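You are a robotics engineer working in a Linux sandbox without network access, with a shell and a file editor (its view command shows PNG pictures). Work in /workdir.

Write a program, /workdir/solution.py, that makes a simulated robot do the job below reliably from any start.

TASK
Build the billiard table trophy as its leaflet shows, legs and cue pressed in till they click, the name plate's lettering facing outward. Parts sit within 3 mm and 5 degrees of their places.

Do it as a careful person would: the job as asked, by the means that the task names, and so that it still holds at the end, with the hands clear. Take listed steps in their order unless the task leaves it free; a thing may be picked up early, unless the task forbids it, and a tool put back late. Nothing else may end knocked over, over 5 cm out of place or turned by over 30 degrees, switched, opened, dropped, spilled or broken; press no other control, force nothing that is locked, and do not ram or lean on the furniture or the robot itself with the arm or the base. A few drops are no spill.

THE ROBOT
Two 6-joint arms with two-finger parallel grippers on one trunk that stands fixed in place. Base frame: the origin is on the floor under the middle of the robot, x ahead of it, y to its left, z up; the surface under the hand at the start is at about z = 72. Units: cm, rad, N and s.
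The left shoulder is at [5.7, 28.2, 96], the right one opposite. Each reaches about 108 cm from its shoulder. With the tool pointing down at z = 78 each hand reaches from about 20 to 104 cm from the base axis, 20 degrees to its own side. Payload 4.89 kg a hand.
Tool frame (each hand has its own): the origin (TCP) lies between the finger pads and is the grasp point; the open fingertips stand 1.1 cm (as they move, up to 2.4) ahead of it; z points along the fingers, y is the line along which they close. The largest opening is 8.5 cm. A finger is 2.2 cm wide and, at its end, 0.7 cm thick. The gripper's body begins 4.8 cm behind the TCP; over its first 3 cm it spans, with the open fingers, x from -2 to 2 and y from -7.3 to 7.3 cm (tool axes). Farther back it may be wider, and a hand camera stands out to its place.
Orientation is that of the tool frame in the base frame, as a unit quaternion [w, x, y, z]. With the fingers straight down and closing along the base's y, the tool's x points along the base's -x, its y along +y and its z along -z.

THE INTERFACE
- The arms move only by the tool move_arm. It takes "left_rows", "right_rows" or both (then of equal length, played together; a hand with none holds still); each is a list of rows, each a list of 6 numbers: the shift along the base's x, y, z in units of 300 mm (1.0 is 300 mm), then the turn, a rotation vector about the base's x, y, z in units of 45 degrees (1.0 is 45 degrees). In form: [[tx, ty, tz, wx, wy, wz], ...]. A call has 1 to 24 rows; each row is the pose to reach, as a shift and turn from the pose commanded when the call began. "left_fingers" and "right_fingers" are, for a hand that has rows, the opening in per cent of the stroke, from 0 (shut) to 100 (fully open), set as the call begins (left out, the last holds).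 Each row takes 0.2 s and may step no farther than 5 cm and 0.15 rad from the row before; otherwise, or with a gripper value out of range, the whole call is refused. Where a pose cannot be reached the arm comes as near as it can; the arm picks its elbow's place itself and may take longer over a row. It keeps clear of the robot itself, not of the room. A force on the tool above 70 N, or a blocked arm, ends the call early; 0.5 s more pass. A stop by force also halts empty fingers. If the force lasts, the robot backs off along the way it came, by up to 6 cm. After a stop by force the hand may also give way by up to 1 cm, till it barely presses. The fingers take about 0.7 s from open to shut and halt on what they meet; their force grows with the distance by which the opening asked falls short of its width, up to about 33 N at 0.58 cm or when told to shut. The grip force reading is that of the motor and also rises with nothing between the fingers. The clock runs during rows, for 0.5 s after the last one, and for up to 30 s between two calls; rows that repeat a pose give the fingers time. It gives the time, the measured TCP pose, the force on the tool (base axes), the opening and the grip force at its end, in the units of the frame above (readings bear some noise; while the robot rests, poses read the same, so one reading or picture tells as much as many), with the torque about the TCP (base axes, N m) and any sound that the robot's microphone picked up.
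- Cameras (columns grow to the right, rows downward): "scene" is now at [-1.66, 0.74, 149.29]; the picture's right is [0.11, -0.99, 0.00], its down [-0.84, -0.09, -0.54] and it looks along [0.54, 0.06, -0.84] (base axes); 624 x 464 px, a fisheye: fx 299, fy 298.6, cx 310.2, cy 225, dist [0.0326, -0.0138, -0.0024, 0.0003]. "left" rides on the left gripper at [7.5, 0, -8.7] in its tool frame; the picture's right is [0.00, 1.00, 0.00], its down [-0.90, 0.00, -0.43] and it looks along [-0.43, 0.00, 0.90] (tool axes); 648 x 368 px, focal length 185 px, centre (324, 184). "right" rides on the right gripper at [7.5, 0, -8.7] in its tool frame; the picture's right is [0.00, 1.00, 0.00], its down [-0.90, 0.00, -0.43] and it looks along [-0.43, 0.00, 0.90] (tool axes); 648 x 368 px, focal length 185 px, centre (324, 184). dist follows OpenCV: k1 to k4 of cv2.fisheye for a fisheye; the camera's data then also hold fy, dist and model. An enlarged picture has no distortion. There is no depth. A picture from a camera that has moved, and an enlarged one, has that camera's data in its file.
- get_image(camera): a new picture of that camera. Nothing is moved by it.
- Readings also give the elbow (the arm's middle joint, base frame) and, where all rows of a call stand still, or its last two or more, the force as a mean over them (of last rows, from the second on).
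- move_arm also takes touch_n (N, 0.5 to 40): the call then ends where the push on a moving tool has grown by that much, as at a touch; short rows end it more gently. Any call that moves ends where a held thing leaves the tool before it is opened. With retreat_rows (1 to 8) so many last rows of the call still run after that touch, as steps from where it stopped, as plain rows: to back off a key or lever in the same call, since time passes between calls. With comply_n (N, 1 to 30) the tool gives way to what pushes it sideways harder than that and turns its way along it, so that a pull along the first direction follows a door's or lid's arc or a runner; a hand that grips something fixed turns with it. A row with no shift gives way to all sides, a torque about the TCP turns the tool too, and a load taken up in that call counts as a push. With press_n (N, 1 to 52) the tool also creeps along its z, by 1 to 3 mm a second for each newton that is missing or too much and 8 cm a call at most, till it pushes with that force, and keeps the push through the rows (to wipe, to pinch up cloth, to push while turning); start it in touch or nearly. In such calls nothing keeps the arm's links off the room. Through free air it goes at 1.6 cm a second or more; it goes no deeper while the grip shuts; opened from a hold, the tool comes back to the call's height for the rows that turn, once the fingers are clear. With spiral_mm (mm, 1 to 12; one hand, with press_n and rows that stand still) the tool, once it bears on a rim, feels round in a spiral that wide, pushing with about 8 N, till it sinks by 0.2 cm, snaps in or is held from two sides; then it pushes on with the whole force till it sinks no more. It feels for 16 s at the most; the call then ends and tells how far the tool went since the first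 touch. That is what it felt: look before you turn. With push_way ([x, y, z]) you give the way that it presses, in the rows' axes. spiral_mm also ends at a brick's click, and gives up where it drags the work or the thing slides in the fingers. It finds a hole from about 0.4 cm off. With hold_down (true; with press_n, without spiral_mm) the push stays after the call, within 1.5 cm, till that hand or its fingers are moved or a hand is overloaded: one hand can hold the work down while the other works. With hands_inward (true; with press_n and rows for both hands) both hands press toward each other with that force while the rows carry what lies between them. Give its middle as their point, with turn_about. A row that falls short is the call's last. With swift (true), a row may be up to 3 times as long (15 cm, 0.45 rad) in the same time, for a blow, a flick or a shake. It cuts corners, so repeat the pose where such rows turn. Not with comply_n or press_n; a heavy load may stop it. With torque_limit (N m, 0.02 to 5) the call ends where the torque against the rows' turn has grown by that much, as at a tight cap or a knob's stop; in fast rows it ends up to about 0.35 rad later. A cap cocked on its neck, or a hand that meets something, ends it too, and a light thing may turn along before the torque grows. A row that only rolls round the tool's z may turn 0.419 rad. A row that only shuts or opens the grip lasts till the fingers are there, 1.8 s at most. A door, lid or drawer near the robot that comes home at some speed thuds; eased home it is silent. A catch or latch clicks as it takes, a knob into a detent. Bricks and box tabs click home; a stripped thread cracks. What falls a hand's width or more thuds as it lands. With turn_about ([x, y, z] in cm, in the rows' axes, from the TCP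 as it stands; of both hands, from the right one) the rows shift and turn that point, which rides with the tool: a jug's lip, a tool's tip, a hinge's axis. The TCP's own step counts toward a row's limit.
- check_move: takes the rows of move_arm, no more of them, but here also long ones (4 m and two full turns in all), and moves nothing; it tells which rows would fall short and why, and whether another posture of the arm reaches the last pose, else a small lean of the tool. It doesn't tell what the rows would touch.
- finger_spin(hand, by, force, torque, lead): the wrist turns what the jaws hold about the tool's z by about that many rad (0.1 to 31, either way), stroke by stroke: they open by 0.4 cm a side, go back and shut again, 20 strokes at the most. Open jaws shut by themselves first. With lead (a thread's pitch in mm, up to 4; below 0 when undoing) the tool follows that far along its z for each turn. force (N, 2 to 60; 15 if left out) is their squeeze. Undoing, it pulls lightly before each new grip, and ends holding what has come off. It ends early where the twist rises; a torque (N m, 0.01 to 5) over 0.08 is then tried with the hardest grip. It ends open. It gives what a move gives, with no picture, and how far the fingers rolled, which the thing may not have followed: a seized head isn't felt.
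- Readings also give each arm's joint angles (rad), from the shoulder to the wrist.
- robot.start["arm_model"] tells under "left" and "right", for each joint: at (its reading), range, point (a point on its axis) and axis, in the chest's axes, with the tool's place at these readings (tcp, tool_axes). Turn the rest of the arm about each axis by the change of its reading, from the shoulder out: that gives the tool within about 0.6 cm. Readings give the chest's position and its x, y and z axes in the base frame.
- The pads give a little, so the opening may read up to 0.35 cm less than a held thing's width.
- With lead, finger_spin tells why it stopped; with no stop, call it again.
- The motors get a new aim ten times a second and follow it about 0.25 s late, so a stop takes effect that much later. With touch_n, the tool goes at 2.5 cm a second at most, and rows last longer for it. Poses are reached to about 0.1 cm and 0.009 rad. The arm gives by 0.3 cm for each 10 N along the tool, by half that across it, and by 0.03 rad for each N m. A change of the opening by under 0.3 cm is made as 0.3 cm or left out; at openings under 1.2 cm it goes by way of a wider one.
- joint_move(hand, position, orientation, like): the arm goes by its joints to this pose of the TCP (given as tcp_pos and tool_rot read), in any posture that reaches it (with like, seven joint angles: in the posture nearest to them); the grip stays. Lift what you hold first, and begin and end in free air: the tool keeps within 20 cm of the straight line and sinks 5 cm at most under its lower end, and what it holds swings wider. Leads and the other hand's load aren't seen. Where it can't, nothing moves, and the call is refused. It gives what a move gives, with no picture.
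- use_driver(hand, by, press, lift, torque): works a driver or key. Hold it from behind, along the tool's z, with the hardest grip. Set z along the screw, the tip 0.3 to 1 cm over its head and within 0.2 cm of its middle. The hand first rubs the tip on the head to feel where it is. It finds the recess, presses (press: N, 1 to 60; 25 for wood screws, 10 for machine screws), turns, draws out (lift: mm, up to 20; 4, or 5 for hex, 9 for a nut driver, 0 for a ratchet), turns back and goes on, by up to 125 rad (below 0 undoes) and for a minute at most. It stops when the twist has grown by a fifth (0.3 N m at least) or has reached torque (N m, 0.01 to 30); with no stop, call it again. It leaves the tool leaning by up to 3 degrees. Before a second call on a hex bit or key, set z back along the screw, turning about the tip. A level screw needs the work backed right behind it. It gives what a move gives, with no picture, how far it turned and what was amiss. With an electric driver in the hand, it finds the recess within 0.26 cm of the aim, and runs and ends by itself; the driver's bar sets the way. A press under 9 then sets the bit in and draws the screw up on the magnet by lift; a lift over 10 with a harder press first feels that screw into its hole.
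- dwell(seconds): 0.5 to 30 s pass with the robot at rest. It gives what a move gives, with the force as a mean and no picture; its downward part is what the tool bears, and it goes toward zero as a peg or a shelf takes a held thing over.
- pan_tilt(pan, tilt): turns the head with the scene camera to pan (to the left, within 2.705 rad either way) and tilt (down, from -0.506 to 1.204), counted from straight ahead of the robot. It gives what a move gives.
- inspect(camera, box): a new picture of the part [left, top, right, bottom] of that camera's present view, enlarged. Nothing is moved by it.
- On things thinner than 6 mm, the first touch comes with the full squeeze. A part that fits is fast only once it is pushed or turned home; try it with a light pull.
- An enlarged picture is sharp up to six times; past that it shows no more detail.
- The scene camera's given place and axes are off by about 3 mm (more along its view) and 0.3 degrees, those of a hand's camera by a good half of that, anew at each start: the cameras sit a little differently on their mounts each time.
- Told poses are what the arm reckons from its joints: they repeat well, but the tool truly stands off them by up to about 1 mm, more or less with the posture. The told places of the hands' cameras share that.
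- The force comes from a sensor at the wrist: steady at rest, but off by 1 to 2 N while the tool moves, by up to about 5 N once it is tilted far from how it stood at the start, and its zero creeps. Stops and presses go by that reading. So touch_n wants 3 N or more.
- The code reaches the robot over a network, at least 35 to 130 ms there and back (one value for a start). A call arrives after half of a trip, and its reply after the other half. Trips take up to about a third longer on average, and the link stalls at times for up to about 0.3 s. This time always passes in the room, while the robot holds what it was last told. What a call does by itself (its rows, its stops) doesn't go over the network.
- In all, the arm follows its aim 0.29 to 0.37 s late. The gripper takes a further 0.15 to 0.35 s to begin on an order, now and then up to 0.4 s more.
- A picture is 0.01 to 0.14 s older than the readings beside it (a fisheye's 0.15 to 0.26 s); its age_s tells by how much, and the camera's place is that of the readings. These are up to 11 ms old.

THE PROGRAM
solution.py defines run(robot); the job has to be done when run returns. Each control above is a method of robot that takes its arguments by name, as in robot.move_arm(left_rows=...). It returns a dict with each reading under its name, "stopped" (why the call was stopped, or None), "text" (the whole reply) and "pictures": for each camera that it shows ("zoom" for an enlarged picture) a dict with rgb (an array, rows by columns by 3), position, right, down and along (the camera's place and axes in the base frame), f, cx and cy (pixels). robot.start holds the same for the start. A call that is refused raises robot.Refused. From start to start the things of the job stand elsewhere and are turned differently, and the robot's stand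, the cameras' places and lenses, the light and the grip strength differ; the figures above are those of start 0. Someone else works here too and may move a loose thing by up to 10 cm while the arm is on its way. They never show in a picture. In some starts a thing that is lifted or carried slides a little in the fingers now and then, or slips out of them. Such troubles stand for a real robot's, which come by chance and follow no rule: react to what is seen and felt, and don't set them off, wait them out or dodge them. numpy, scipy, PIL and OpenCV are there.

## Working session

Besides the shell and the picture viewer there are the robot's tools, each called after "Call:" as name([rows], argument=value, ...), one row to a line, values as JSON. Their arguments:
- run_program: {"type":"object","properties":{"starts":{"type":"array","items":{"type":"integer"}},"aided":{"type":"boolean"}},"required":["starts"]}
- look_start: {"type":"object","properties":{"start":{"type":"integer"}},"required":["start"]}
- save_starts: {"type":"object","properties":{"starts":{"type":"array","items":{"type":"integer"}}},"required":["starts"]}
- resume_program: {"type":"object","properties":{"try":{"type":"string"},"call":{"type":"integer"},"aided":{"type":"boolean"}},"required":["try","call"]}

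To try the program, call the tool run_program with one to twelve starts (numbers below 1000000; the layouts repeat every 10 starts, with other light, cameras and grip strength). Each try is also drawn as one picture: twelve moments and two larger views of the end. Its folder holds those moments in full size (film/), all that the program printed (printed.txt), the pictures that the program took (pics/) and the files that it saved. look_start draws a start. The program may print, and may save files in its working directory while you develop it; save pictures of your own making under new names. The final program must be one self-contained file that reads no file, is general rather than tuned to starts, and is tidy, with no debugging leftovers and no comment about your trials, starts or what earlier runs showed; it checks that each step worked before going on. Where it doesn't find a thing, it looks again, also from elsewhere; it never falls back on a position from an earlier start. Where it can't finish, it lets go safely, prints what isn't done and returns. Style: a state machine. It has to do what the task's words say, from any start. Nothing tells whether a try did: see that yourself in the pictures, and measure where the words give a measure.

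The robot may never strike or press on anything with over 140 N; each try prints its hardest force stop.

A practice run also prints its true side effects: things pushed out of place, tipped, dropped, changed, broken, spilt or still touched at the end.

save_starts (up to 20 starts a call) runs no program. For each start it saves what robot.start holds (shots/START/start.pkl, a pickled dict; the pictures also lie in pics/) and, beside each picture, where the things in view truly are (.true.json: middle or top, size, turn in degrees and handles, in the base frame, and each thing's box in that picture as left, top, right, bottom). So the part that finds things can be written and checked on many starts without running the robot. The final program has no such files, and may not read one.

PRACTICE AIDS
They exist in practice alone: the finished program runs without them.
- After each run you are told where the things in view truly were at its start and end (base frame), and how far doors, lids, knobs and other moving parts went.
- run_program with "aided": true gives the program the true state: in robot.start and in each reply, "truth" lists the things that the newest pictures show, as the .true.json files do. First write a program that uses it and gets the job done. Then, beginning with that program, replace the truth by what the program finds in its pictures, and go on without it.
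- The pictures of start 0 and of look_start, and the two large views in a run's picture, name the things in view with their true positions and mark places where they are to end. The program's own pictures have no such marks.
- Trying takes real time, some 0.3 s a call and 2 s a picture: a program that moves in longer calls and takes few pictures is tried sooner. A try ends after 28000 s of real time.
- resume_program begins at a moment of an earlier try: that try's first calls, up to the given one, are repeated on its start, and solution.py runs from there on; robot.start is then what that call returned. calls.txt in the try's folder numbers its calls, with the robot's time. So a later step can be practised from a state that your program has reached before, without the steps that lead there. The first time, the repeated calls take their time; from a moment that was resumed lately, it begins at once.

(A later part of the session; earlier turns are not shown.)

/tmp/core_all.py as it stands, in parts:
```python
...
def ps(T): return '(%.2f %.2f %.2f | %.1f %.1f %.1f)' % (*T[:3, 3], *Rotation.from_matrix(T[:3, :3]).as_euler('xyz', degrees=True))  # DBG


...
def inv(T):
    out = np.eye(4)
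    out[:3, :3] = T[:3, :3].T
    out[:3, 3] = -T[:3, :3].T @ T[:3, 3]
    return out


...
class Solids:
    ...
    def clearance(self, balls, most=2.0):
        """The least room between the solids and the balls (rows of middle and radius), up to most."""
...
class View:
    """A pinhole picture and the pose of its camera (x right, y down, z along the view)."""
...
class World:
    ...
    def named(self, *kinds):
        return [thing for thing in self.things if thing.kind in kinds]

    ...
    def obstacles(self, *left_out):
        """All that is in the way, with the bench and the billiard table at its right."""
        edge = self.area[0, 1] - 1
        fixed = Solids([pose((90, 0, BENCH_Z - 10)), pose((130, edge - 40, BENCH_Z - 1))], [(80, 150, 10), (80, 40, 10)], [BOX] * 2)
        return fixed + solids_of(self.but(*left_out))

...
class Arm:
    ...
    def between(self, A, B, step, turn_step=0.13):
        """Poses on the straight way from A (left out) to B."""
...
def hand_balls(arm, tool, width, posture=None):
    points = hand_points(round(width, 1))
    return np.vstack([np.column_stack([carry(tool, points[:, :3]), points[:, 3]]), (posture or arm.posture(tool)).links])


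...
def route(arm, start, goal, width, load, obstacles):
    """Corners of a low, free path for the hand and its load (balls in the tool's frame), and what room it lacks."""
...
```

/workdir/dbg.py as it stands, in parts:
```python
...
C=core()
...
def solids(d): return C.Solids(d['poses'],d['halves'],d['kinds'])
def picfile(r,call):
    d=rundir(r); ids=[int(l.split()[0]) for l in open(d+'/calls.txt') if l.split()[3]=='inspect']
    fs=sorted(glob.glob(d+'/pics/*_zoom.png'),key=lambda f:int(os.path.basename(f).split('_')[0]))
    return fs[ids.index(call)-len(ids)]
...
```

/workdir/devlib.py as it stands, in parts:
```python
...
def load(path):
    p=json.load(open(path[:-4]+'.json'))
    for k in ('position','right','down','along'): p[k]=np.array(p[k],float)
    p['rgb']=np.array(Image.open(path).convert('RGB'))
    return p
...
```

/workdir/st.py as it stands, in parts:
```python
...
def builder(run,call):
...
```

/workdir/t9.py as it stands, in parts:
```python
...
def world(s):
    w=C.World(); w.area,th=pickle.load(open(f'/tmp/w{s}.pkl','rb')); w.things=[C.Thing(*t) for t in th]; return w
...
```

Call:
run_program(starts=[15,17,19,13,14,16,10,18])

```text
start 15: the program ran to its end; ended at 1052 s after 690 calls; force stops 0; side effects: none; picture: runs/020_start15/film.png
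truly, at the start (base frame, cm): marble trophy plinth middle [79.1, 10.9, 73.3], turned -86.0 degrees; pinned trophy beam middle [66.1, -12.0, 73.9], turned 11.0 degrees; end slate middle [95.8, 18.8, 72.4], turned -85.0 degrees; short cushion rail middle [69.2, -20.1, 72.7], turned -91.0 degrees; long cushion rail middle [80.4, -16.9, 72.7], turned -91.0 degrees; pinned trophy beam middle [53.9, -2.2, 73.9], turned 28.0 degrees; end slate middle [95.0, 0.5, 72.4], turned -90.0 degrees; short cushion rail middle [95.9, -10.0, 72.7], turned 66.0 degrees; long cushion rail middle [86.7, -15.2, 72.7], turned -91.0 degrees; middle slate middle [95.4, 8.2, 72.4], turned -88.0 degrees; white trophy ball middle [103.4, 37.0, 73.1], turned -10.0 degrees; red trophy ball middle [60.1, 20.0, 73.1], turned -30.0 degrees; yellow trophy ball middle [83.1, 26.9, 74.9], turned -17.0 degrees; brass name plate middle [91.4, 32.8, 74.3], turned -85.0 degrees; turned trophy leg middle [73.3, 35.6, 75.7], turned -85.0 degrees; turned trophy leg middle [62.0, 12.3, 73.1], turned 94.0 degrees
truly, at the end (base frame, cm): marble trophy plinth middle [79.1, 10.9, 73.3], turned -86.0 degrees; pinned trophy beam middle [76.2, 10.8, 80.5], turned 94.0 degrees; end slate middle [80.2, 17.1, 80.6], turned 93.0 degrees; short cushion rail middle [80.1, 19.0, 81.8], turned 93.0 degrees; long cushion rail middle [84.8, 11.3, 81.8], turned -86.0 degrees; pinned trophy beam middle [84.9, 11.3, 80.5], turned 94.0 degrees; end slate middle [80.9, 5.1, 80.6], turned -86.0 degrees; short cushion rail middle [81.1, 3.0, 81.8], turned -87.0 degrees; long cushion rail middle [76.4, 10.7, 81.8], turned 94.0 degrees; middle slate middle [80.6, 11.1, 80.6], turned 93.0 degrees; white trophy ball middle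 [81.6, 16.1, 81.9], turned 12.0 degrees; red trophy ball middle [80.6, 11.1, 81.9], turned 66.0 degrees; yellow trophy ball middle [79.4, 6.0, 81.9], turned 84.0 degrees; brass name plate middle [72.7, 10.5, 75.1], turned -87.0 degrees; turned trophy leg middle [75.7, 17.3, 76.5], turned -99.0 degrees; turned trophy leg middle [85.3, 4.7, 76.5], turned -179.0 degrees
name plate: it has slid in the fingers
name plate: cannot be put in as it is held
name plate: no free grip from here
name plate: no grip
name plate: not where it was
name plate: no free grip from here
The trophy is built.

start 17: the program ran to its end; ended at 1140 s after 746 calls; force stops 0; side effects: none; picture: runs/020_start17/film.png
truly, at the start (base frame, cm): marble trophy plinth middle [68.2, -5.3, 73.3], turned -90.0 degrees; pinned trophy beam middle [59.9, -27.9, 73.9], turned -92.0 degrees; end slate middle [85.8, 3.7, 72.4], turned -91.0 degrees; short cushion rail middle [80.1, -28.8, 72.7], turned -2.0 degrees; long cushion rail middle [41.3, -10.4, 72.7], turned -50.0 degrees; pinned trophy beam middle [64.8, -29.4, 73.9], turned -81.0 degrees; end slate middle [84.4, -15.8, 72.4], turned 155.0 degrees; short cushion rail middle [94.0, -32.1, 72.7], turned 87.0 degrees; long cushion rail middle [73.4, -30.0, 72.7], turned 72.0 degrees; middle slate middle [84.1, -4.9, 72.4], turned -87.0 degrees; white trophy ball middle [78.5, -9.0, 73.1], turned 92.0 degrees; red trophy ball middle [88.6, 29.0, 73.1], turned -129.0 degrees; yellow trophy ball middle [51.8, 3.3, 73.1], turned 90.0 degrees; brass name plate middle [79.8, 17.5, 74.3], turned -90.0 degrees; turned trophy leg middle [91.8, 22.1, 73.1], turned 89.0 degrees; turned trophy leg middle [66.3, 8.9, 73.1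], turned -111.0 degrees
truly, at the end (base frame, cm): marble trophy plinth middle [68.2, -5.3, 73.3], turned -90.0 degrees; pinned trophy beam middle [74.0, -5.3, 80.5], turned 90.0 degrees; end slate middle [69.5, -11.3, 80.6], turned -90.0 degrees; short cushion rail middle [69.6, 2.7, 81.8], turned 90.0 degrees; long cushion rail middle [65.3, -5.3, 81.8], turned 90.0 degrees; pinned trophy beam middle [65.1, -5.3, 80.5], turned 90.0 degrees; end slate middle [69.5, 0.7, 80.6], turned 90.0 degrees; short cushion rail middle [69.5, -13.3, 81.8], turned -90.0 degrees; long cushion rail middle [73.8, -5.3, 81.8], turned -90.0 degrees; middle slate middle [69.6, -5.2, 80.6], turned -90.0 degrees; white trophy ball middle [70.9, -0.2, 81.9], turned -96.0 degrees; red trophy ball middle [69.6, -5.2, 81.9], turned 170.0 degrees; yellow trophy ball middle [68.1, -10.3, 81.9], turned -178.0 degrees; brass name plate middle [61.8, -5.4, 75.1], turned -90.0 degrees; turned trophy leg middle [65.2, 1.3, 76.5], turned -156.0 degrees; turned trophy leg middle [65.2, -11.9, 76.5], turned 51.0 degrees
rear right leg: no free grip from here
rear right leg: the leg has to be moved first
rear right leg: it moved in the fingers
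rear right leg: slipped out of the fingers
rear right leg: the leg has to be moved first
rear right leg: it moved in the fingers
rear right leg: slipped out of the fingers
front left leg: the leg has to be moved first
front right leg: the leg has to be moved first
front right leg: the leg has to be moved first
middle slate: it moved in the fingers
middle slate: slipped out of the fingers
name plate: not found
The trophy is built.

start 19: the program ran to its end; ended at 1006 s after 683 calls; force stops 0; side effects: none; picture: runs/020_start19/film.png
truly, at the start (base frame, cm): marble trophy plinth middle [78.7, 5.4, 73.3], turned -92.0 degrees; pinned trophy beam middle [63.0, -17.0, 73.9], turned -148.0 degrees; end slate middle [95.0, 13.9, 72.4], turned -90.0 degrees; short cushion rail middle [94.9, -7.7, 72.7], turned 165.0 degrees; long cushion rail middle [78.5, -21.4, 72.7], turned -92.0 degrees; pinned trophy beam middle [74.3, -20.0, 73.9], turned -90.0 degrees; end slate middle [58.4, 3.1, 72.4], turned -134.0 degrees; short cushion rail middle [97.6, -22.1, 72.7], turned -158.0 degrees; long cushion rail middle [86.4, -21.1, 72.7], turned -95.0 degrees; middle slate middle [94.8, 2.8, 72.4], turned -87.0 degrees; white trophy ball middle [62.3, 29.3, 73.1], turned 155.0 degrees; red trophy ball middle [98.3, 22.5, 73.1], turned 7.0 degrees; yellow trophy ball middle [61.9, 19.4, 73.1], turned 58.0 degrees; brass name plate middle [89.3, 27.0, 74.3], turned -90.0 degrees; turned trophy leg middle [71.6, 31.4, 75.7], turned -90.0 degrees; turned trophy leg middle [63.4, -2.5, 73.1], turned -48.0 degrees
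truly, at the end (base frame, cm): marble trophy plinth middle [78.7, 5.4, 73.3], turned -92.0 degrees; pinned trophy beam middle [84.5, 5.2, 80.5], turned 88.0 degrees; end slate middle [79.9, -0.7, 80.6], turned -92.0 degrees; short cushion rail middle [80.5, 13.4, 81.8], turned 88.0 degrees; long cushion rail middle [84.4, 5.2, 81.8], turned -92.0 degrees; pinned trophy beam middle [75.7, 5.5, 80.5], turned 88.0 degrees; end slate middle [80.3, 11.3, 80.6], turned 88.0 degrees; short cushion rail middle [79.8, -2.7, 81.8], turned -92.0 degrees; long cushion rail middle [75.9, 5.5, 81.8], turned 88.0 degrees; middle slate middle [80.2, 5.3, 80.6], turned -92.0 degrees; white trophy ball middle [81.7, 10.2, 81.9], turned -116.0 degrees; red trophy ball middle [80.2, 5.3, 81.9], turned 20.0 degrees; yellow trophy ball middle [78.6, 0.4, 81.9], turned 151.0 degrees; brass name plate middle [72.3, 5.6, 75.1], turned -92.0 degrees; turned trophy leg middle [84.7, 11.8, 76.5], turned 176.0 degrees; turned trophy leg middle [75.5, -1.1, 76.5], turned 102.0 degrees
The trophy is built.

start 13: the program ran to its end; ended at 917 s after 562 calls; force stops 0; side effects: none; picture: runs/020_start13/film.png
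truly, at the start (base frame, cm): marble trophy plinth middle [68.2, 4.7, 73.3], turned -90.0 degrees; pinned trophy beam middle [64.1, -19.3, 73.9], turned -75.0 degrees; end slate middle [85.3, 12.5, 72.4], turned -91.0 degrees; short cushion rail middle [84.2, -16.9, 72.7], turned 69.0 degrees; long cushion rail middle [71.4, -19.7, 72.7], turned -93.0 degrees; pinned trophy beam middle [45.4, -8.2, 73.9], turned 62.0 degrees; end slate middle [83.6, -5.5, 72.4], turned 177.0 degrees; short cushion rail middle [85.3, -26.6, 72.7], turned -154.0 degrees; long cushion rail middle [75.9, -19.5, 72.7], turned -90.0 degrees; middle slate middle [85.0, 4.7, 72.4], turned -90.0 degrees; white trophy ball middle [90.4, 13.7, 74.0], turned 67.0 degrees; red trophy ball middle [86.0, 11.5, 74.0], turned -140.0 degrees; yellow trophy ball middle [79.5, 37.1, 73.1], turned 178.0 degrees; brass name plate middle [80.1, 25.0, 74.3], turned -90.0 degrees; turned trophy leg middle [54.8, 21.2, 73.1], turned -180.0 degrees; turned trophy leg middle [56.3, 6.0, 73.1], turned -53.0 degrees
truly, at the end (base frame, cm): marble trophy plinth middle [68.2, 4.7, 73.3], turned -90.0 degrees; pinned trophy beam middle [74.0, 4.7, 80.5], turned 90.0 degrees; end slate middle [82.8, 14.5, 72.4], turned -87.0 degrees; short cushion rail middle [84.2, -16.9, 72.7], turned 69.0 degrees; long cushion rail middle [71.4, -19.7, 72.7], turned -93.0 degrees; pinned trophy beam middle [65.2, 4.7, 80.5], turned 90.0 degrees; end slate middle [69.5, 10.7, 80.6], turned 90.0 degrees; short cushion rail middle [85.3, -26.6, 72.7], turned -154.0 degrees; long cushion rail middle [75.9, -19.5, 72.7], turned -90.0 degrees; middle slate middle [43.0, 14.4, 72.4], turned -90.0 degrees; white trophy ball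 middle [87.7, 15.8, 74.0], turned 69.0 degrees; red trophy ball middle [83.7, 13.4, 74.0], turned -134.0 degrees; yellow trophy ball middle [79.5, 37.1, 73.1], turned 178.0 degrees; brass name plate middle [80.1, 25.0, 74.3], turned -90.0 degrees; turned trophy leg middle [74.0, 11.3, 76.5], turned 174.0 degrees; turned trophy leg middle [65.2, -1.9, 76.5], turned 26.0 degrees
rear right leg: it moved in the fingers
rear right leg: slipped out of the fingers
front left leg: no grip
front left leg: not where it was
front left leg: no free grip from here
front left leg: the middle slate has to be moved first
front right leg: the leg has to be moved first
right slate: the end slate has to be moved first
right slate: not where it was
right slate: the end slate has to be moved first
right slate: not where it was
right slate: the end slate has to be moved first
right slate: not where it was
right slate: the end slate has to be moved first
right slate: not where it was
right slate: the end slate has to be moved first
right slate: the end slate has to be moved first
right slate: no free grip
right slate: no free grip
right slate: no free grip
right slate: no free grip
right slate: no free grip
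right slate: no free grip
right slate: no free grip
right slate: no free grip
right slate: no free grip
Not done: right slate, middle slate, left rail, right rail, rear rail, front rail, white ball, red ball, yellow ball, cue, name plate

start 14: the program ran to its end; ended at 478 s after 332 calls; force stops 0; side effects: none; picture: runs/020_start14/film.png
truly, at the start (base frame, cm): marble trophy plinth middle [74.2, -0.3, 73.3], turned -89.0 degrees; pinned trophy beam middle [65.5, -24.5, 73.9], turned -90.0 degrees; end slate middle [90.0, 8.9, 72.4], turned -90.0 degrees; short cushion rail middle [88.4, -28.7, 72.7], turned 6.0 degrees; long cushion rail middle [48.6, -14.0, 72.7], turned -162.0 degrees; pinned trophy beam middle [71.8, -25.7, 73.9], turned 80.0 degrees; end slate middle [90.1, -12.7, 72.4], turned -86.0 degrees; short cushion rail middle [54.7, -26.9, 72.7], turned -11.0 degrees; long cushion rail middle [81.0, -26.0, 72.7], turned -96.0 degrees; middle slate middle [90.2, -2.8, 72.4], turned -88.0 degrees; white trophy ball middle [62.6, 17.9, 73.1], turned -125.0 degrees; red trophy ball middle [93.1, 17.9, 73.1], turned 135.0 degrees; yellow trophy ball middle [90.8, 3.2, 73.1], turned 98.0 degrees; brass name plate middle [84.8, 22.5, 74.3], turned -90.0 degrees; turned trophy leg middle [53.4, 4.0, 73.1], turned 176.0 degrees; turned trophy leg middle [52.2, 13.2, 73.1], turned -174.0 degrees
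truly, at the end (base frame, cm): marble trophy plinth middle [74.2, -0.3, 73.3], turned -89.0 degrees; pinned trophy beam middle [65.5, -24.5, 73.9], turned -90.0 degrees; end slate middle [90.0, 8.9, 72.4], turned -90.0 degrees; short cushion rail middle [88.4, -28.7, 72.7], turned 6.0 degrees; long cushion rail middle [48.6, -14.0, 72.7], turned -162.0 degrees; pinned trophy beam middle [71.8, -25.7, 73.9], turned 80.0 degrees; end slate middle [90.1, -12.7, 72.4], turned -86.0 degrees; short cushion rail middle [54.7, -26.9, 72.7], turned -11.0 degrees; long cushion rail middle [81.0, -26.0, 72.7], turned -96.0 degrees; middle slate middle [90.2, -2.8, 72.4], turned -88.0 degrees; white trophy ball middle [62.6, 17.9, 73.1], turned -125.0 degrees; red trophy ball middle [93.1, 17.9, 73.1], turned 135.0 degrees; yellow trophy ball middle [90.8, 3.2, 73.1], turned 98.0 degrees; brass name plate middle [84.8, 22.5, 74.3], turned -90.0 degrees; turned trophy leg middle [71.1, 6.2, 76.5], turned 175.0 degrees; turned trophy leg middle [80.2, -6.8, 76.5], turned 143.0 degrees
front right leg: the leg has to be moved first
front right leg: no grip
front right leg: not where it was
front right leg: the leg has to be moved first
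front right leg: no free grip
front right leg: no free grip
front right leg: no free grip
front right leg: no free grip
front right leg: no free grip
front right leg: no free grip
front right leg: no free grip
front right leg: no free grip
front right leg: no free grip
front right leg: no free grip
front right leg: no free grip
front right leg: no free grip
front right leg: no free grip
front right leg: no free grip
front right leg: no free grip
Not done: front right leg, rear beam, front beam, left slate, right slate, middle slate, left rail, right rail, rear rail, front rail, white ball, red ball, yellow ball, cue, name plate

start 16: the program ran to its end; ended at 1022 s after 654 calls; force stops 0; side effects: none; picture: runs/020_start16/film.png
truly, at the start (base frame, cm): marble trophy plinth middle [68.2, -0.3, 73.3], turned -90.0 degrees; pinned trophy beam middle [47.8, -18.8, 73.9], turned -26.0 degrees; end slate middle [83.9, 7.8, 72.4], turned -94.0 degrees; short cushion rail middle [80.6, -23.1, 72.7], turned -3.0 degrees; long cushion rail middle [71.6, -25.0, 72.7], turned -91.0 degrees; pinned trophy beam middle [65.1, -26.2, 73.9], turned -93.0 degrees; end slate middle [84.5, -10.2, 72.4], turned 75.0 degrees; short cushion rail middle [91.3, -31.3, 72.7], turned 126.0 degrees; long cushion rail middle [75.6, -25.5, 72.7], turned -90.0 degrees; middle slate middle [85.3, -0.7, 72.4], turned -91.0 degrees; white trophy ball middle [81.7, -8.7, 74.0], turned -37.0 degrees; red trophy ball middle [51.3, 12.6, 73.1], turned 83.0 degrees; yellow trophy ball middle [75.4, 25.8, 74.9], turned -118.0 degrees; brass name plate middle [79.8, 22.5, 74.3], turned -90.0 degrees; turned trophy leg middle [96.1, 25.9, 73.1], turned -16.0 degrees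; turned trophy leg middle [57.2, 18.8, 73.1], turned 138.0 degrees
truly, at the end (base frame, cm): marble trophy plinth middle [68.2, -0.3, 73.3], turned -90.0 degrees; pinned trophy beam middle [65.3, -0.3, 80.5], turned 90.0 degrees; end slate middle [69.6, 5.7, 80.6], turned 90.0 degrees; short cushion rail middle [69.7, 7.7, 81.8], turned 90.0 degrees; long cushion rail middle [65.4, -0.3, 81.8], turned 90.0 degrees; pinned trophy beam middle [74.1, -0.3, 80.5], turned 90.0 degrees; end slate middle [69.6, -6.3, 80.6], turned -90.0 degrees; short cushion rail middle [69.7, -8.3, 81.8], turned -90.0 degrees; long cushion rail middle [73.9, -0.2, 81.8], turned -90.0 degrees; middle slate middle [69.7, -0.3, 80.6], turned 90.0 degrees; white trophy ball middle [71.0, 4.7, 81.9], turned 110.0 degrees; red trophy ball middle [69.7, -0.3, 81.9], turned 127.0 degrees; yellow trophy ball middle [68.2, -5.3, 81.9], turned -28.0 degrees; brass name plate middle [61.8, -0.3, 75.1], turned -90.0 degrees; turned trophy leg middle [65.2, 6.3, 76.5], turned -179.0 degrees; turned trophy leg middle [74.0, -6.9, 76.5], turned 159.0 degrees
rear left leg: not where it was
front right leg: the leg has to be moved first
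right slate: the white ball has to be moved first
The trophy is built.

start 10: the program ran to its end; ended at 1018 s after 669 calls; force stops 1, the hardest at 70 N; side effects: none; picture: runs/020_start10/film.png
truly, at the start (base frame, cm): marble trophy plinth middle [69.5, 10.7, 73.3], turned -89.0 degrees; pinned trophy beam middle [50.9, -12.8, 73.9], turned 172.0 degrees; end slate middle [85.8, 18.6, 72.4], turned -85.0 degrees; short cushion rail middle [89.7, -15.3, 72.7], turned -171.0 degrees; long cushion rail middle [83.2, -15.6, 72.7], turned -84.0 degrees; pinned trophy beam middle [51.3, -0.5, 73.9], turned 47.0 degrees; end slate middle [85.1, -0.7, 72.4], turned -91.0 degrees; short cushion rail middle [65.1, -10.2, 72.7], turned -162.0 degrees; long cushion rail middle [75.2, -16.2, 72.7], turned -108.0 degrees; middle slate middle [85.0, 9.7, 72.4], turned -90.0 degrees; white trophy ball middle [56.3, 18.4, 73.1], turned 32.0 degrees; red trophy ball middle [87.3, 47.1, 73.1], turned -170.0 degrees; yellow trophy ball middle [75.9, 29.5, 74.9], turned -114.0 degrees; brass name plate middle [79.8, 32.5, 74.3], turned -90.0 degrees; turned trophy leg middle [64.4, 42.7, 73.1], turned 62.0 degrees; turned trophy leg middle [49.3, 32.4, 73.1], turned 145.0 degrees
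truly, at the end (base frame, cm): marble trophy plinth middle [69.5, 10.7, 73.3], turned -89.0 degrees; pinned trophy beam middle [66.4, 10.7, 80.5], turned -89.0 degrees; end slate middle [70.7, 16.7, 80.6], turned 91.0 degrees; short cushion rail middle [71.0, 2.7, 81.8], turned -89.0 degrees; long cushion rail middle [66.7, 10.6, 81.8], turned 91.0 degrees; pinned trophy beam middle [75.2, 10.8, 80.5], turned 91.0 degrees; end slate middle [70.9, 4.7, 80.6], turned -89.0 degrees; short cushion rail middle [70.7, 18.7, 81.8], turned 91.0 degrees; long cushion rail middle [75.1, 10.8, 81.8], turned -89.0 degrees; middle slate middle [70.9, 10.7, 80.6], turned -89.0 degrees; white trophy ball middle [72.1, 15.8, 81.9], turned 121.0 degrees; red trophy ball middle [91.0, 61.6, 73.1], turned 117.0 degrees; yellow trophy ball middle [91.3, 76.8, 73.1], turned 111.0 degrees; brass name plate middle [83.9, 38.8, 74.3], turned -75.0 degrees; turned trophy leg middle [66.6, 4.0, 76.5], turned 169.0 degrees; turned trophy leg middle [75.2, 17.4, 76.5], turned 175.0 degrees
front right leg: not found
white ball: not where it was
white ball: not found
red ball: no grip
red ball: not where it was
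red ball: no free grip from here
red ball: no grip
red ball: no grip
red ball: no grip
red ball: no free grip from here
red ball: no free grip
red ball: no free grip from here
red ball: no grip
red ball: no grip
red ball: no grip
red ball: no free grip from here
red ball: no free grip
red ball: no free grip from here
red ball: the arm was stopped on its way
red ball: no grip
red ball: no grip
red ball: no grip
Not done: red ball, yellow ball, cue, name plate

start 18: the program ran to its end; ended at 1010 s after 666 calls; force stops 0; side effects: none; picture: runs/020_start18/film.png
truly, at the start (base frame, cm): marble trophy plinth middle [68.2, 4.7, 73.3], turned -90.0 degrees; pinned trophy beam middle [54.4, -19.6, 73.9], turned -180.0 degrees; end slate middle [86.1, 15.8, 72.4], turned -88.0 degrees; short cushion rail middle [96.4, -22.1, 72.7], turned -86.0 degrees; long cushion rail middle [66.4, -18.5, 72.7], turned -87.0 degrees; pinned trophy beam middle [53.4, -7.5, 73.9], turned 84.0 degrees; end slate middle [85.1, -8.5, 72.4], turned -86.0 degrees; short cushion rail middle [83.8, -26.5, 72.7], turned 64.0 degrees; long cushion rail middle [73.0, -18.3, 72.7], turned -84.0 degrees; middle slate middle [84.8, 4.7, 72.4], turned -84.0 degrees; white trophy ball middle [53.4, 38.8, 73.1], turned -92.0 degrees; red trophy ball middle [83.9, 2.6, 74.0], turned 122.0 degrees; yellow trophy ball middle [79.1, 43.9, 73.1], turned -160.0 degrees; brass name plate middle [79.8, 27.5, 74.3], turned -90.0 degrees; turned trophy leg middle [50.0, 9.8, 73.1], turned -49.0 degrees; turned trophy leg middle [50.9, 17.1, 73.1], turned 16.0 degrees
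truly, at the end (base frame, cm): marble trophy plinth middle [68.2, 4.7, 73.3], turned -90.0 degrees; pinned trophy beam middle [65.2, 4.8, 80.5], turned -90.0 degrees; end slate middle [69.6, -1.3, 80.6], turned -90.0 degrees; short cushion rail middle [69.7, -3.2, 81.8], turned -90.0 degrees; long cushion rail middle [73.8, 4.8, 81.8], turned -90.0 degrees; pinned trophy beam middle [74.0, 4.8, 80.5], turned 90.0 degrees; end slate middle [69.5, 10.7, 80.6], turned 90.0 degrees; short cushion rail middle [69.6, 12.8, 81.8], turned 90.0 degrees; long cushion rail middle [65.4, 4.8, 81.8], turned 90.0 degrees; middle slate middle [69.6, 4.7, 80.6], turned -90.0 degrees; white trophy ball middle [70.9, 9.7, 81.9], turned -123.0 degrees; red trophy ball middle [69.6, 4.7, 81.9], turned -57.0 degrees; yellow trophy ball middle [68.2, -0.3, 81.9], turned -128.0 degrees; brass name plate middle [61.8, 4.7, 75.1], turned -90.0 degrees; turned trophy leg middle [74.0, -1.9, 76.5], turned 140.0 degrees; turned trophy leg middle [74.0, 11.3, 76.5], turned 164.0 degrees
middle slate: the red ball has to be moved first
The trophy is built.
```

```bash
cd /workdir; awk '/CHOOSE white ball/{f=1} f' runs/020_start10/log.txt | grep -v "work q\|aligned\|gauged\|insert\|held 0" | cut -c1-190 | head -120
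```

```text
467 691.6 == CHOOSE white ball
467 691.6   pick left white ball (73.90 28.59 76.54 | -180.0 0.0 -150.0) cost 3.55
467 691.6 == APPROACH 
471 706.0   near white ball (74.19 28.45 74.66 | 0.2 0.2 -89.8) merit 0.04 moved [ 0.29 -0.14  0.  ] free 0.03 [-0.01  0.    0.03]
471 706.0 !! not where it was
471 706.0 == SEARCH 
481 708.0   doubt white ball (75.81 22.54 75.70 | -0.0 -0.0 -0.0) 0.10
481 708.0 == CHOOSE white ball
481 708.0 !! not found
481 708.0 == SURVEY 
492 716.2   doubt white ball (73.84 28.58 74.68 | 0.1 -0.1 -90.0) 0.33
492 716.2    whl(56 18 73)62
492 716.2 == CHOOSE white ball
492 716.2   pick left white ball (56.24 18.31 74.97 | 180.0 0.0 90.0) cost 3.61
492 716.2 == APPROACH 
495 730.9   near white ball (56.31 18.34 73.10 | 0.0 0.0 0.0) merit 0.89 moved [ 0.07  0.03 -0.  ] free 0.89 [-0.   -0.   -0.01]
495 730.9   pick (56.31 18.34 74.97 | 180.0 0.0 90.0) cost 3.61 open 3.10 None
495 730.9 == GRASP 
500 742.6   there 0.66 1.00 [-0.02 -0.02 -0.  ]
501 743.9   down (-0.02 -0.00 0.04 | 0.1 0.1 0.4) width 2.20 2.20 39.20 [-0.6, -0.3, 1.6]
502 746.0 == CARRY 
503 746.0   place (72.20 15.54 83.78 | -180.0 0.0 -179.1) drop 0.55 cost 3.61
505 752.8 == ALIGN 
512 759.1 == INSERT 
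515 760.7 == RELEASE 
517 765.3 == CHECK 
520 766.9   placed (0.00 -0.07 -0.00 | -0.0 0.0 0.0) merit 0.83 [-0.07 -0.01 -0.  ]
520 766.9 == CHOOSE red ball
520 766.9   pick left red ball (87.52 47.15 74.97 | 180.0 12.0 -45.0) cost 1.56
520 766.9 == APPROACH 
523 773.3   near red ball (87.25 47.25 73.10 | 0.0 -0.0 -0.2) merit 0.46 moved [-0.09 -0.08  0.  ] free 0.46 [ 0. -0.  0.]
523 773.3   pick (87.43 47.07 74.97 | 180.0 12.0 -45.0) cost 1.46 open 3.10 None
523 773.3 == GRASP 
525 776.5   short (-0.89 0.11 -4.41 | -0.1 -0.0 0.2)
526 778.8 !! no grip
526 778.8 == APPROACH 
529 779.9   near red ball (86.43 47.10 73.10 | 0.0 0.0 0.1) merit 0.05 moved [-0.82 -0.14  0.  ] free 0.06 [-0.39 -0.18  0.06]
529 779.9 !! not where it was
529 779.9 == SEARCH 
540 786.8   gone cue (84.78 38.81 72.68 | 0.5 0.4 -89.7) 0.03
540 786.8   found red ball (90.90 61.48 73.11 | -0.0 0.0 -0.1) 0.83
540 786.8   doubt cue (101.38 61.97 72.72 | 0.0 89.0 -128.7) 0.29
540 786.8   doubt cue (99.63 59.34 72.72 | 0.0 89.0 -134.9) 0.20
540 786.8   doubt cue (87.01 45.53 72.73 | 0.0 89.0 50.1) 0.18
540 786.8   doubt cue (90.50 49.06 72.72 | 0.0 89.0 48.9) 0.17
540 786.8   doubt cue (97.53 57.31 72.73 | 0.0 89.0 -129.6) 0.12
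540 786.8   doubt cue (92.27 51.08 72.70 | 0.0 89.0 88.2) 0.12
540 786.8   doubt cue (78.83 48.37 74.11 | 0.0 89.0 96.5) 0.11
540 786.8 == CHOOSE red ball
540 786.8   pick left red ball (91.35 61.03 74.89 | 180.0 12.0 -45.0) cost 8.23
540 786.8 == APPROACH 
544 798.4   near red ball (90.97 61.58 73.11 | 0.0 0.0 1.2) merit 0.81 moved [0.07 0.1  0.  ] free 0.81 [ 0.01 -0.01  0.03]
544 798.4 !! no free grip from here
544 798.4 == CHOOSE red ball
544 798.4 == CHOOSE red ball
544 798.4   pick left red ball (91.35 61.47 74.98 | 180.0 0.0 -15.0) cost 6.85
544 798.4 == APPROACH 
547 809.1   near red ball (90.96 61.57 73.11 | 0.0 0.0 1.2) merit 0.84 moved [-0.01 -0.01  0.  ] free 0.85 [ 0.   -0.    0.01]
547 809.1   pick (90.96 61.57 74.99 | 180.0 0.0 -15.0) cost 5.62 open 3.10 None
547 809.1 == GRASP 
549 812.6   short (-0.05 -0.02 -4.92 | 0.1 -0.5 -0.2)
550 814.8 !! no grip
550 814.8 == APPROACH 
553 815.9   near red ball (90.98 61.61 73.11 | 0.0 0.0 1.4) merit 0.86 moved [ 0.03  0.05 -0.  ] free 0.86 [-0.01  0.   -0.01]
553 815.9   pick (90.98 61.61 74.98 | 180.0 0.0 -15.0) cost 5.45 open 3.10 None
553 815.9 == GRASP 
555 819.2   short (-0.02 -0.01 -4.94 | 0.1 -0.2 0.1)
556 821.5 !! no grip
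556 821.5 == APPROACH 
559 822.5   near red ball (91.00 61.60 73.11 | 0.0 0.0 1.4) merit 0.85 moved [ 0.02 -0.01 -0.  ] free 0.85 [-0.01  0.   -0.02]
559 822.5   pick (91.45 61.15 74.89 | 180.0 12.0 -45.0) cost 8.65 open 2.65 None
559 822.5 == GRASP 
565 833.7   short (-0.29 -0.01 -1.22 | -0.2 0.0 0.3)
566 835.6 !! no grip
566 835.6 == APPROACH 
566 835.6   route 2 top 87.89 lack 1.18 (90.48 60.93 87.89 | 180.0 12.0 -45.0)
569 837.3   near red ball (90.97 61.57 73.11 | 0.0 0.0 1.5) merit 0.71 moved [-0.03 -0.03  0.  ] free 0.69 [ 0.   -0.01  0.02]
569 837.3 !! no free grip from here
569 837.3 == CHOOSE red ball
569 837.3 !! no free grip
569 837.3 == SEARCH 
579 848.7   found red ball (90.94 61.57 73.10 | -0.0 0.0 -0.2) 0.71
579 848.7   doubt cue (92.34 77.91 72.75 | -0.0 89.1 -88.0) 0.14
579 848.7   doubt cue (86.44 47.76 72.74 | 0.0 89.0 76.2) 0.11
579 848.7   doubt cue (92.32 74.14 72.76 | 0.1 89.0 -87.8) 0.10
579 848.7 == CHOOSE red ball
579 848.7   pick left red ball (91.39 61.12 74.88 | 180.0 12.0 -45.0) cost 8.49
579 848.7 == APPROACH 
582 857.6   near red ball (90.96 61.57 73.10 | -0.0 0.0 -0.2) merit 0.84 moved [ 0.02 -0.    0.  ] free 0.82 [ 0.   -0.    0.02]
582 857.6 !! no free grip from here
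582 857.6 == CHOOSE red ball
582 857.6 == CHOOSE red ball
582 857.6   pick left red ball (90.96 61.57 74.97 | 180.0 0.0 -15.0) cost 6.01
582 857.6 == APPROACH 
585 869.4   near red ball (90.95 61.58 73.10 | 0.0 0.0 -0.1) merit 0.85 moved [-0.01  0.01  0.  ] free 0.85 [ 0.   -0.    0.01]
585 869.4   pick (90.84 61.18 75.03 | -168.0 0.0 -15.0) cost 8.15 open 3.10 None
585 869.4 == GRASP 
587 874.2   short (-0.01 -0.12 -5.40 | -0.5 -0.9 -0.1)
588 876.7 !! no grip
588 876.7 == APPROACH 
591 877.7   near red ball (90.96 61.59 73.10 | 0.0 0.0 0.3) merit 0.84 moved [ 0.01  0.01 -0.  ] free 0.84 [-0.01  0.01 -0.03]
591 877.7   pick (91.41 61.14 74.88 | 180.0 12.0 -45.0) cost 8.43 open 3.10 None
591 877.7 == GRASP 
591 877.7   route 2 top 82.38 lack 0.53 (91.41 61.14 79.38 | 180.0 12.0 -45.0)
594 885.8   short (-0.28 -0.02 -1.21 | -0.1 -0.0 -0.1)
595 887.7 !! no grip
595 887.7 == APPROACH 
595 887.7   route 2 top 91.88 lack 1.57 (89.46 60.70 91.88 | 180.0 12.0 -45.0)
598 889.7   near red ball (90.94 61.57 73.10 | 0.0 0.0 1.0) merit 0.78 moved [-0.01 -0.02  0.  ] free 0.78 [ 0.   -0.    0.02]
598 889.7   pick (91.40 61.12 74.88 | 180.0 12.0 -45.0) cost 8.81 open 2.65 None
598 889.7 == GRASP 
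598 889.7   route 2 top 82.38 lack 1.46 (91.40 61.12 79.38 | 180.0 12.0 -45.0)
604 900.5   short (-0.29 -0.00 -1.23 | -0.2 -0.3 0.1)
605 902.3 !! no grip
605 902.3 == APPROACH 
605 902.3   route 2 top 87.88 lack 1.27 (90.42 60.90 87.88 | 180.0 12.0 -45.0)
608 904.1   near red ball (90.95 61.56 73.10 | 0.0 0.0 1.1) merit 0.72 moved [ 0.01 -0.02 -0.  ] free 0.71 [ 0.01 -0.01  0.02]
608 904.1 !! no free grip from here
608 904.1 == CHOOSE red ball
608 904.1 !! no free grip
```

View /workdir/runs/020_start10/film.png

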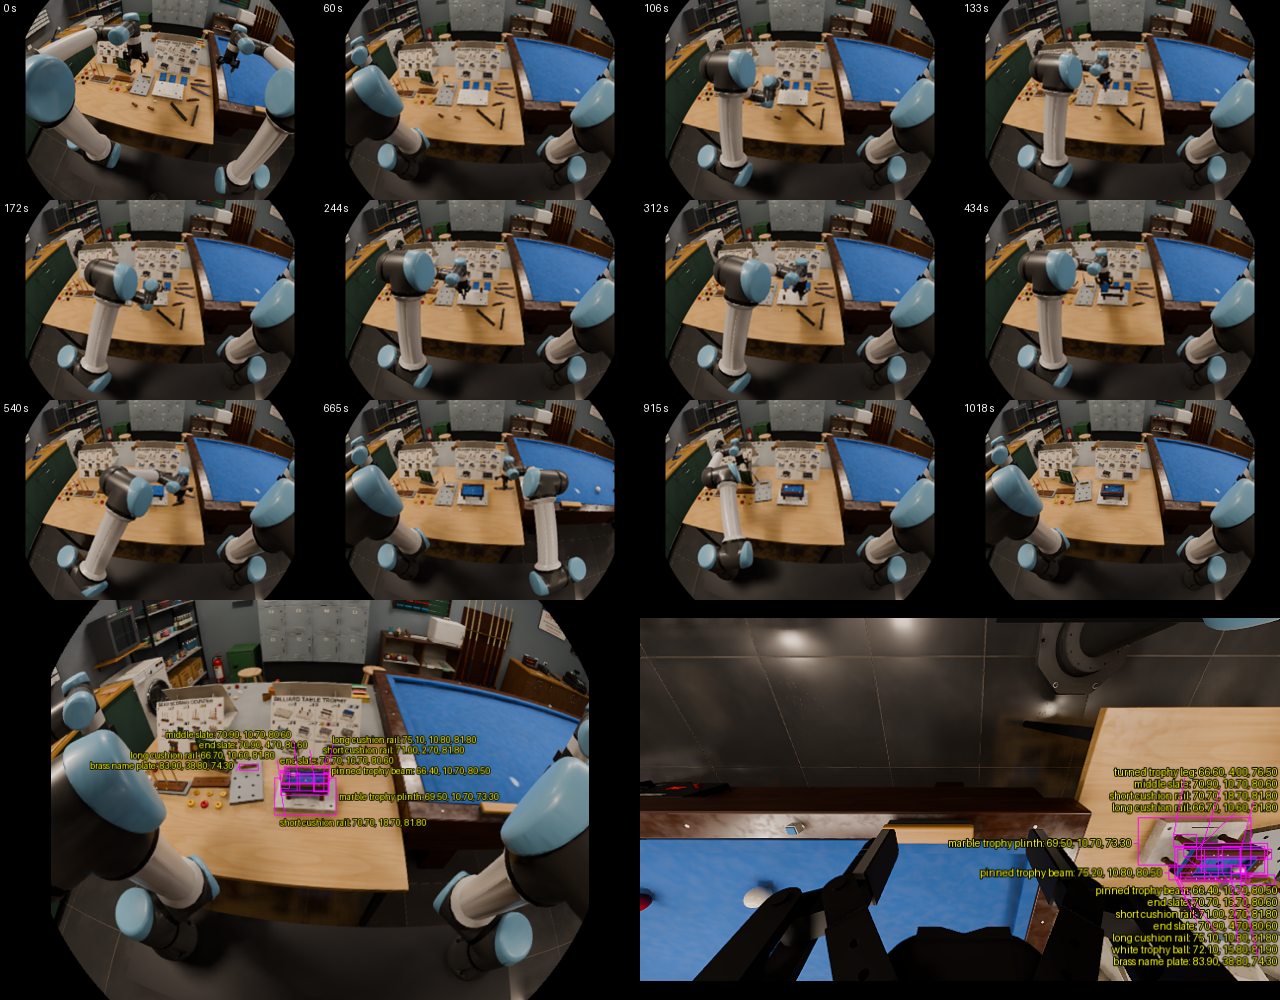

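```bash
cd /workdir; cat dbg.py | head -40; cat montage.py; sed -n '516,542p' runs/020_start10/calls.txt | tr '\n' ';'; ls runs/020_start10/pics | grep png | wc -l; ls runs/020_start10/pics | grep png | sed -n '1,5p;$p'; grep -n "STOP\|HEARD [^s]" runs/020_start10/log.txt; sed -n 1,12p runs/020_start10/log.txt | cut -c1-900
```

```text
"""dbg.py RUN out idx...   draws recorded fits;  dbg.py RUN list [from to]"""
import sys,pickle,os
from devlib import *
C=core()
def rundir(r): return glob.glob(f'/workdir/runs/{r}*')[0] if not os.path.isdir(r) else r
def records(r):
    out=[]
    with open(rundir(r)+'/fits.pkl','rb') as f:
        while True:
            try: out.append(pickle.load(f))
            except EOFError: return out
def solids(d): return C.Solids(d['poses'],d['halves'],d['kinds'])
def picfile(r,call):
    d=rundir(r); ids=[int(l.split()[0]) for l in open(d+'/calls.txt') if l.split()[3]=='inspect']
    fs=sorted(glob.glob(d+'/pics/*_zoom.png'),key=lambda f:int(os.path.basename(f).split('_')[0]))
    return fs[ids.index(call)-len(ids)]
def views(r,rec):
    out=[]
    for i,cam,bench,bl in rec['views']:
        f=[picfile(r,i)]
        v=C.View(load(f[0]),bench,blockers=solids(bl)); v.camera=cam; out.append(v)
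    return out
def shape(kind):
    if kind in C.SHAPES: return C.SHAPES[kind]
    s=C.Shape().add(C.SHAPES['plinth'],np.eye(4))
    for st in C.leaflet_steps()[:kind+1]:
        if st.kind not in C.BALLS: s.add(C.SHAPES[st.kind],st.seat)
    return s.done()
def survey(r,first=None):
    d=rundir(r); L=[l.split() for l in open(d+'/calls.txt')]
    k=[i for i,l in enumerate(L) if l[3]=='pan_tilt'][first or 0]
    ids=[]
    for l in L[k+2:]:
        if l[3]!='inspect': break
        ids.append(int(l[0]))
    return C.View(C.merged([load(picfile(r,i)) for i in ids],1400),C.bench_colour(load(d+'/pics/000_scene.png')['rgb']))
if __name__=='__main__':
    r=sys.argv[1]; R=records(r)
    if sys.argv[2]=='list':
        a,b=map(int,sys.argv[3:5])
import sys
from PIL import Image, ImageDraw
def montage(out, files, cols=2, scale=1.0):
    ims=[Image.open(f).convert('RGB') for f in files]
    if scale!=1: ims=[i.resize((int(i.width*scale),int(i.height*scale)),Image.LANCZOS) for i in ims]
    w=max(i.width for i in ims); h=max(i.height for i in ims)
    rows=(len(ims)+cols-1)//cols
    M=Image.new('RGB',(w*cols,h*rows))
    d=ImageDraw.Draw(M)
    for k,i in enumerate(ims):
        M.paste(i,((k%cols)*w,(k//cols)*h)); d.text(((k%cols)*w+3,(k//cols)*h+3),'/'.join(files[k].split('/')[-3:]),fill=(0,255,0))
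    M.save(out)
if __name__=='__main__':
    montage(sys.argv[1],sys.argv[4:],int(sys.argv[2]),float(sys.argv[3]))
516 762.8 s move_arm;517 765.3 s move_arm;518 766.9 s move_arm;519 767.0 s inspect;520 767.0 s inspect;521 773.3 s move_arm;522 773.3 s inspect;523 773.4 s inspect;524 775.5 s move_arm;525 776.5 s move_arm;526 778.8 s move_arm;527 779.9 s move_arm;528 779.9 s inspect;529 780.0 s inspect;530 785.5 s move_arm;531 786.8 s move_arm;532 786.8 s inspect;533 786.9 s inspect;534 786.9 s inspect;535 787.0 s inspect;536 787.0 s inspect;537 787.1 s inspect;538 787.1 s inspect;539 787.2 s inspect;540 787.2 s inspect;541 796.5 s move_arm;542 798.4 s move_arm;261
000_left.png
000_right.png
000_scene.png
006_zoom.png
007_zoom.png
708_zoom.png
522:625 939.5     STOP stopped in row 2 (left hand): the force on the tool passed its limit at 70 N (the readings are from after the 
  0   0.0 == SURVEY 
 11  10.2   doubt leg (67.14 42.50 73.06 | -0.1 89.0 157.4) 0.39
 11  10.2   doubt leg (70.92 45.33 74.46 | -0.0 89.0 1.0) 0.25
 11  10.2   doubt leg (76.39 44.02 74.46 | -0.2 89.0 173.2) 0.24
 11  10.2   doubt leg (60.84 42.97 73.06 | 0.5 89.0 -0.2) 0.24
 11  10.2   doubt leg (71.04 62.23 74.46 | 0.1 89.0 -11.6) 0.23
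 11  10.2   doubt leg (70.99 43.37 74.46 | -0.0 89.0 10.6) 0.22
 11  10.2   doubt leg (77.30 45.90 74.47 | -0.1 89.0 -157.2) 0.20
 11  10.2    plh(70 11 73)88 hor(74 34 73)88 let(101 11 85)71 let(103 78 85)55 scd(86 58 80)42 bar(75 54 73)94 abs(71 77 81)35 mie(86 11 72)93 ene(86 0 72)93 ene(86 19 72)88 bem(52 0 74)95 bem(52 -12 74)82 lol(76 -15 73)89 lol(84 -15 73)73 shl(66 -9 73)96 shl(90 -14 73)84 nut(68 54 72)86 nut(68 47 72)85 yed(62 61 73)85 red(62 54 73)84 nut(68 61 73)82 yed(62 47 73)81 leg(50 33 73)81 leg(50 20 73)81 leg(97 42 73)62 whl(75 29 75)32 rel(88 48 73)85 yel(77 30 75)99 cue(85 40 80)70 ple(80 33 74)75
 11  10.2 == CALIBRATE 
 19  55.8   drifts [-0.   -0.01 -0.01 -0.    0.02 -0.01 -0.01 -0.01  0.01  0.01 -0.    0.01] cost 21.86
 19  55.8   camera left (0.06 0.03 -0.21 | -0.1 -0.1 -0.1) (69.49 10.58 71.99 | 0.0 -0.0 -89.0) [1.   0.99 0.94 0.99]
```

```bash
cd /workdir; cat > pv.py <<'EOF'
"""pv.py RUN call call ... : montage of the program's pictures -> /tmp/m.png (sN = N-th survey overview)"""
import sys
from dbg import picfile,rundir
from PIL import Image,ImageDraw
r=sys.argv[1]; ims=[]
for c in sys.argv[2:]:
    im=Image.open(picfile(r,int(c))).convert('RGB')
    if im.height>400: im=im.crop((0,100,624,468))
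    ImageDraw.Draw(im).text((3,3),c,fill=(0,255,0)); ims.append(im)
cols=2; M=Image.new('RGB',(648*cols,368*((len(ims)+1)//cols)))
for k,i in enumerate(ims): M.paste(i,((k%cols)*648,(k//cols)*368))
M.save('/tmp/m.png')
EOF
python3 pv.py 020_start10 486 523 529 544
```

```text
(no output)
```

View /tmp/m.png

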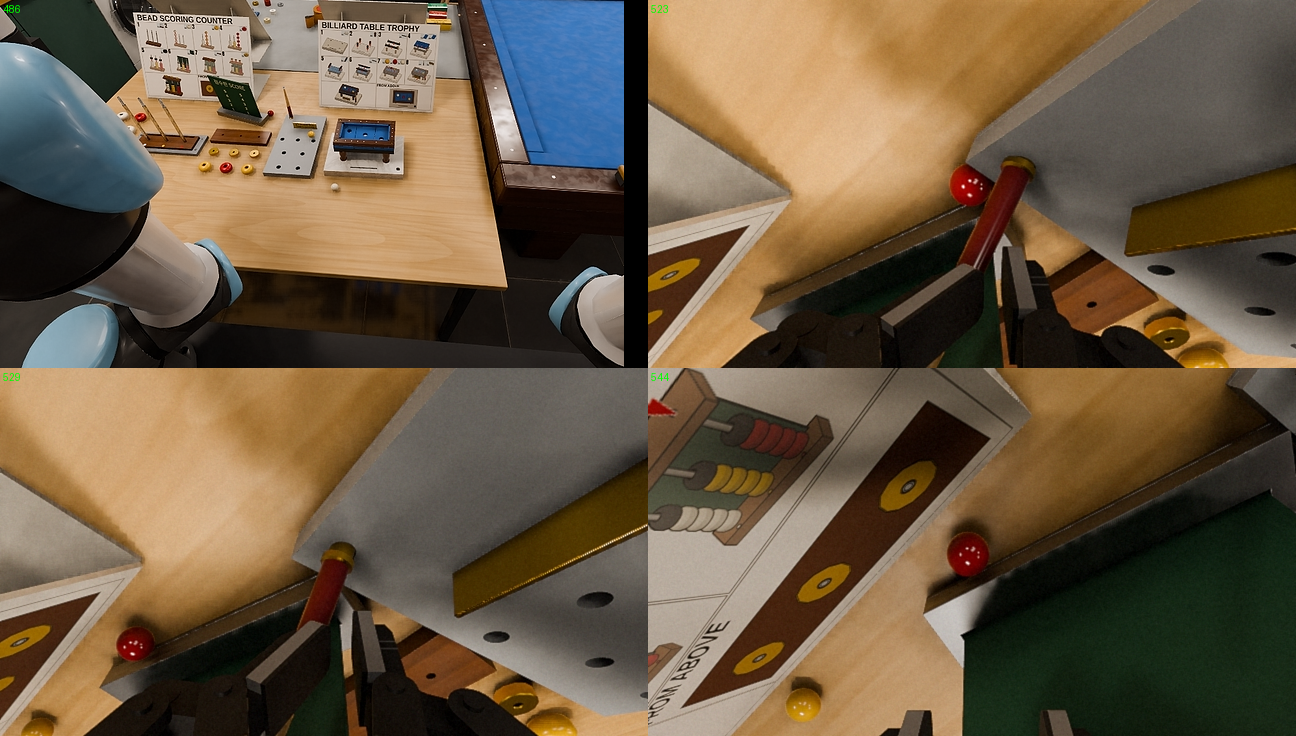

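```bash
cd /workdir; cat > t24.py <<'EOF'
from t21 import *
from dbg import picfile
B=builder('020_start10',520); arm=B.rig.arms[0]
def tool(call):
    v=C.View(load(picfile('020_start10',call)),B.rig.bench); return v.told@C.inv(arm.mount)
A,G=tool(520),tool(522); print(C.ps(A),C.ps(G))
ob=B.world.obstacles()
corners,lack=C.route(arm,A,G,8.53,np.zeros((0,4)),ob); print([C.ps(c) for c in corners],lack)
for a,b in zip([A]+corners,corners):
    for T in arm.between(a,b,3.5):
        hb=C.hand_balls(arm,T,8.53)
        print(C.ps(T),{t.kind:round(float(t.solids.clearance(hb,6)),1) for t in B.world.things if t.solids.clearance(hb,6)<5 and t not in B.work})
print([(t.kind,C.ps(t.pose)) for t in B.world.named('holder','cue','plate','yellow ball','score board')])
EOF
python3 t24.py; python3 pv.py 020_start10 471 495 505 520
```

```text
(72.32 15.40 90.30 | 179.9 -0.1 -179.0) (87.48 47.12 81.03 | -179.8 12.2 -44.8)
['(87.48 47.12 87.03 | -179.8 12.2 -44.8)', '(87.48 47.12 81.03 | -179.8 12.2 -44.8)'] 0.0
(73.08 16.98 90.14 | 179.4 -0.4 -172.2) {}
(73.83 18.57 89.97 | 178.8 -0.6 -165.5) {}
(74.59 20.16 89.81 | 178.2 -0.7 -158.8) {}
(75.35 21.74 89.65 | 177.6 -0.7 -152.1) {}
(76.11 23.33 89.48 | 176.9 -0.5 -145.4) {}
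(76.87 24.91 89.32 | 176.3 -0.2 -138.7) {}
(77.62 26.50 89.15 | 175.7 0.3 -132.0) {}
(78.38 28.09 88.99 | 175.1 0.9 -125.3) {}
(79.14 29.67 88.83 | 174.7 1.7 -118.7) {}
(79.90 31.26 88.66 | 174.4 2.5 -112.0) {}
(80.65 32.84 88.50 | 174.2 3.5 -105.3) {}
(81.41 34.43 88.34 | 174.2 4.5 -98.7) {'cue': 3.7}
(82.17 36.02 88.17 | 174.3 5.5 -92.0) {'cue': 2.1}
(82.93 37.60 88.01 | 174.6 6.6 -85.3) {'cue': 2.0}
(83.69 39.19 87.84 | 175.1 7.7 -78.7) {'cue': 2.9}
(84.44 40.78 87.68 | 175.7 8.8 -71.9) {'cue': 3.8}
(85.20 42.36 87.52 | 176.6 9.8 -65.2) {'cue': 2.8}
(85.96 43.95 87.35 | 177.6 10.7 -58.4) {'cue': 2.5}
(86.72 45.53 87.19 | 178.8 11.5 -51.6) {'cue': 2.7}
(87.48 47.12 87.03 | -179.8 12.2 -44.8) {'score board': 4.6, 'cue': 3.0}
(87.48 47.12 84.03 | -179.8 12.2 -44.8) {'score board': 3.2, 'cue': 1.4}
(87.48 47.12 81.03 | -179.8 12.2 -44.8) {'score board': 1.8, 'cue': 0.8}
[('holder', '(73.01 33.68 72.03 | 0.1 -0.1 -90.0)'), ('score board', '(85.56 56.93 71.98 | -0.6 0.4 76.9)'), ('yellow ball', '(75.90 29.53 74.90 | -0.0 -0.0 -0.0)'), ('cue', '(84.78 38.81 72.68 | 0.5 0.4 -89.7)'), ('plate', '(79.51 32.45 72.41 | 0.3 0.2 -89.7)')]Traceback (most recent call last):
  File "/workdir/pv.py", line 7, in <module>
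    im=Image.open(picfile(r,int(c))).convert('RGB')
                  ~~~~~~~^^^^^^^^^^
  File "/workdir/dbg.py", line 16, in picfile
    return fs[ids.index(call)-len(ids)]
              ~~~~~~~~~^^^^^^
ValueError: 505 is not in list
```

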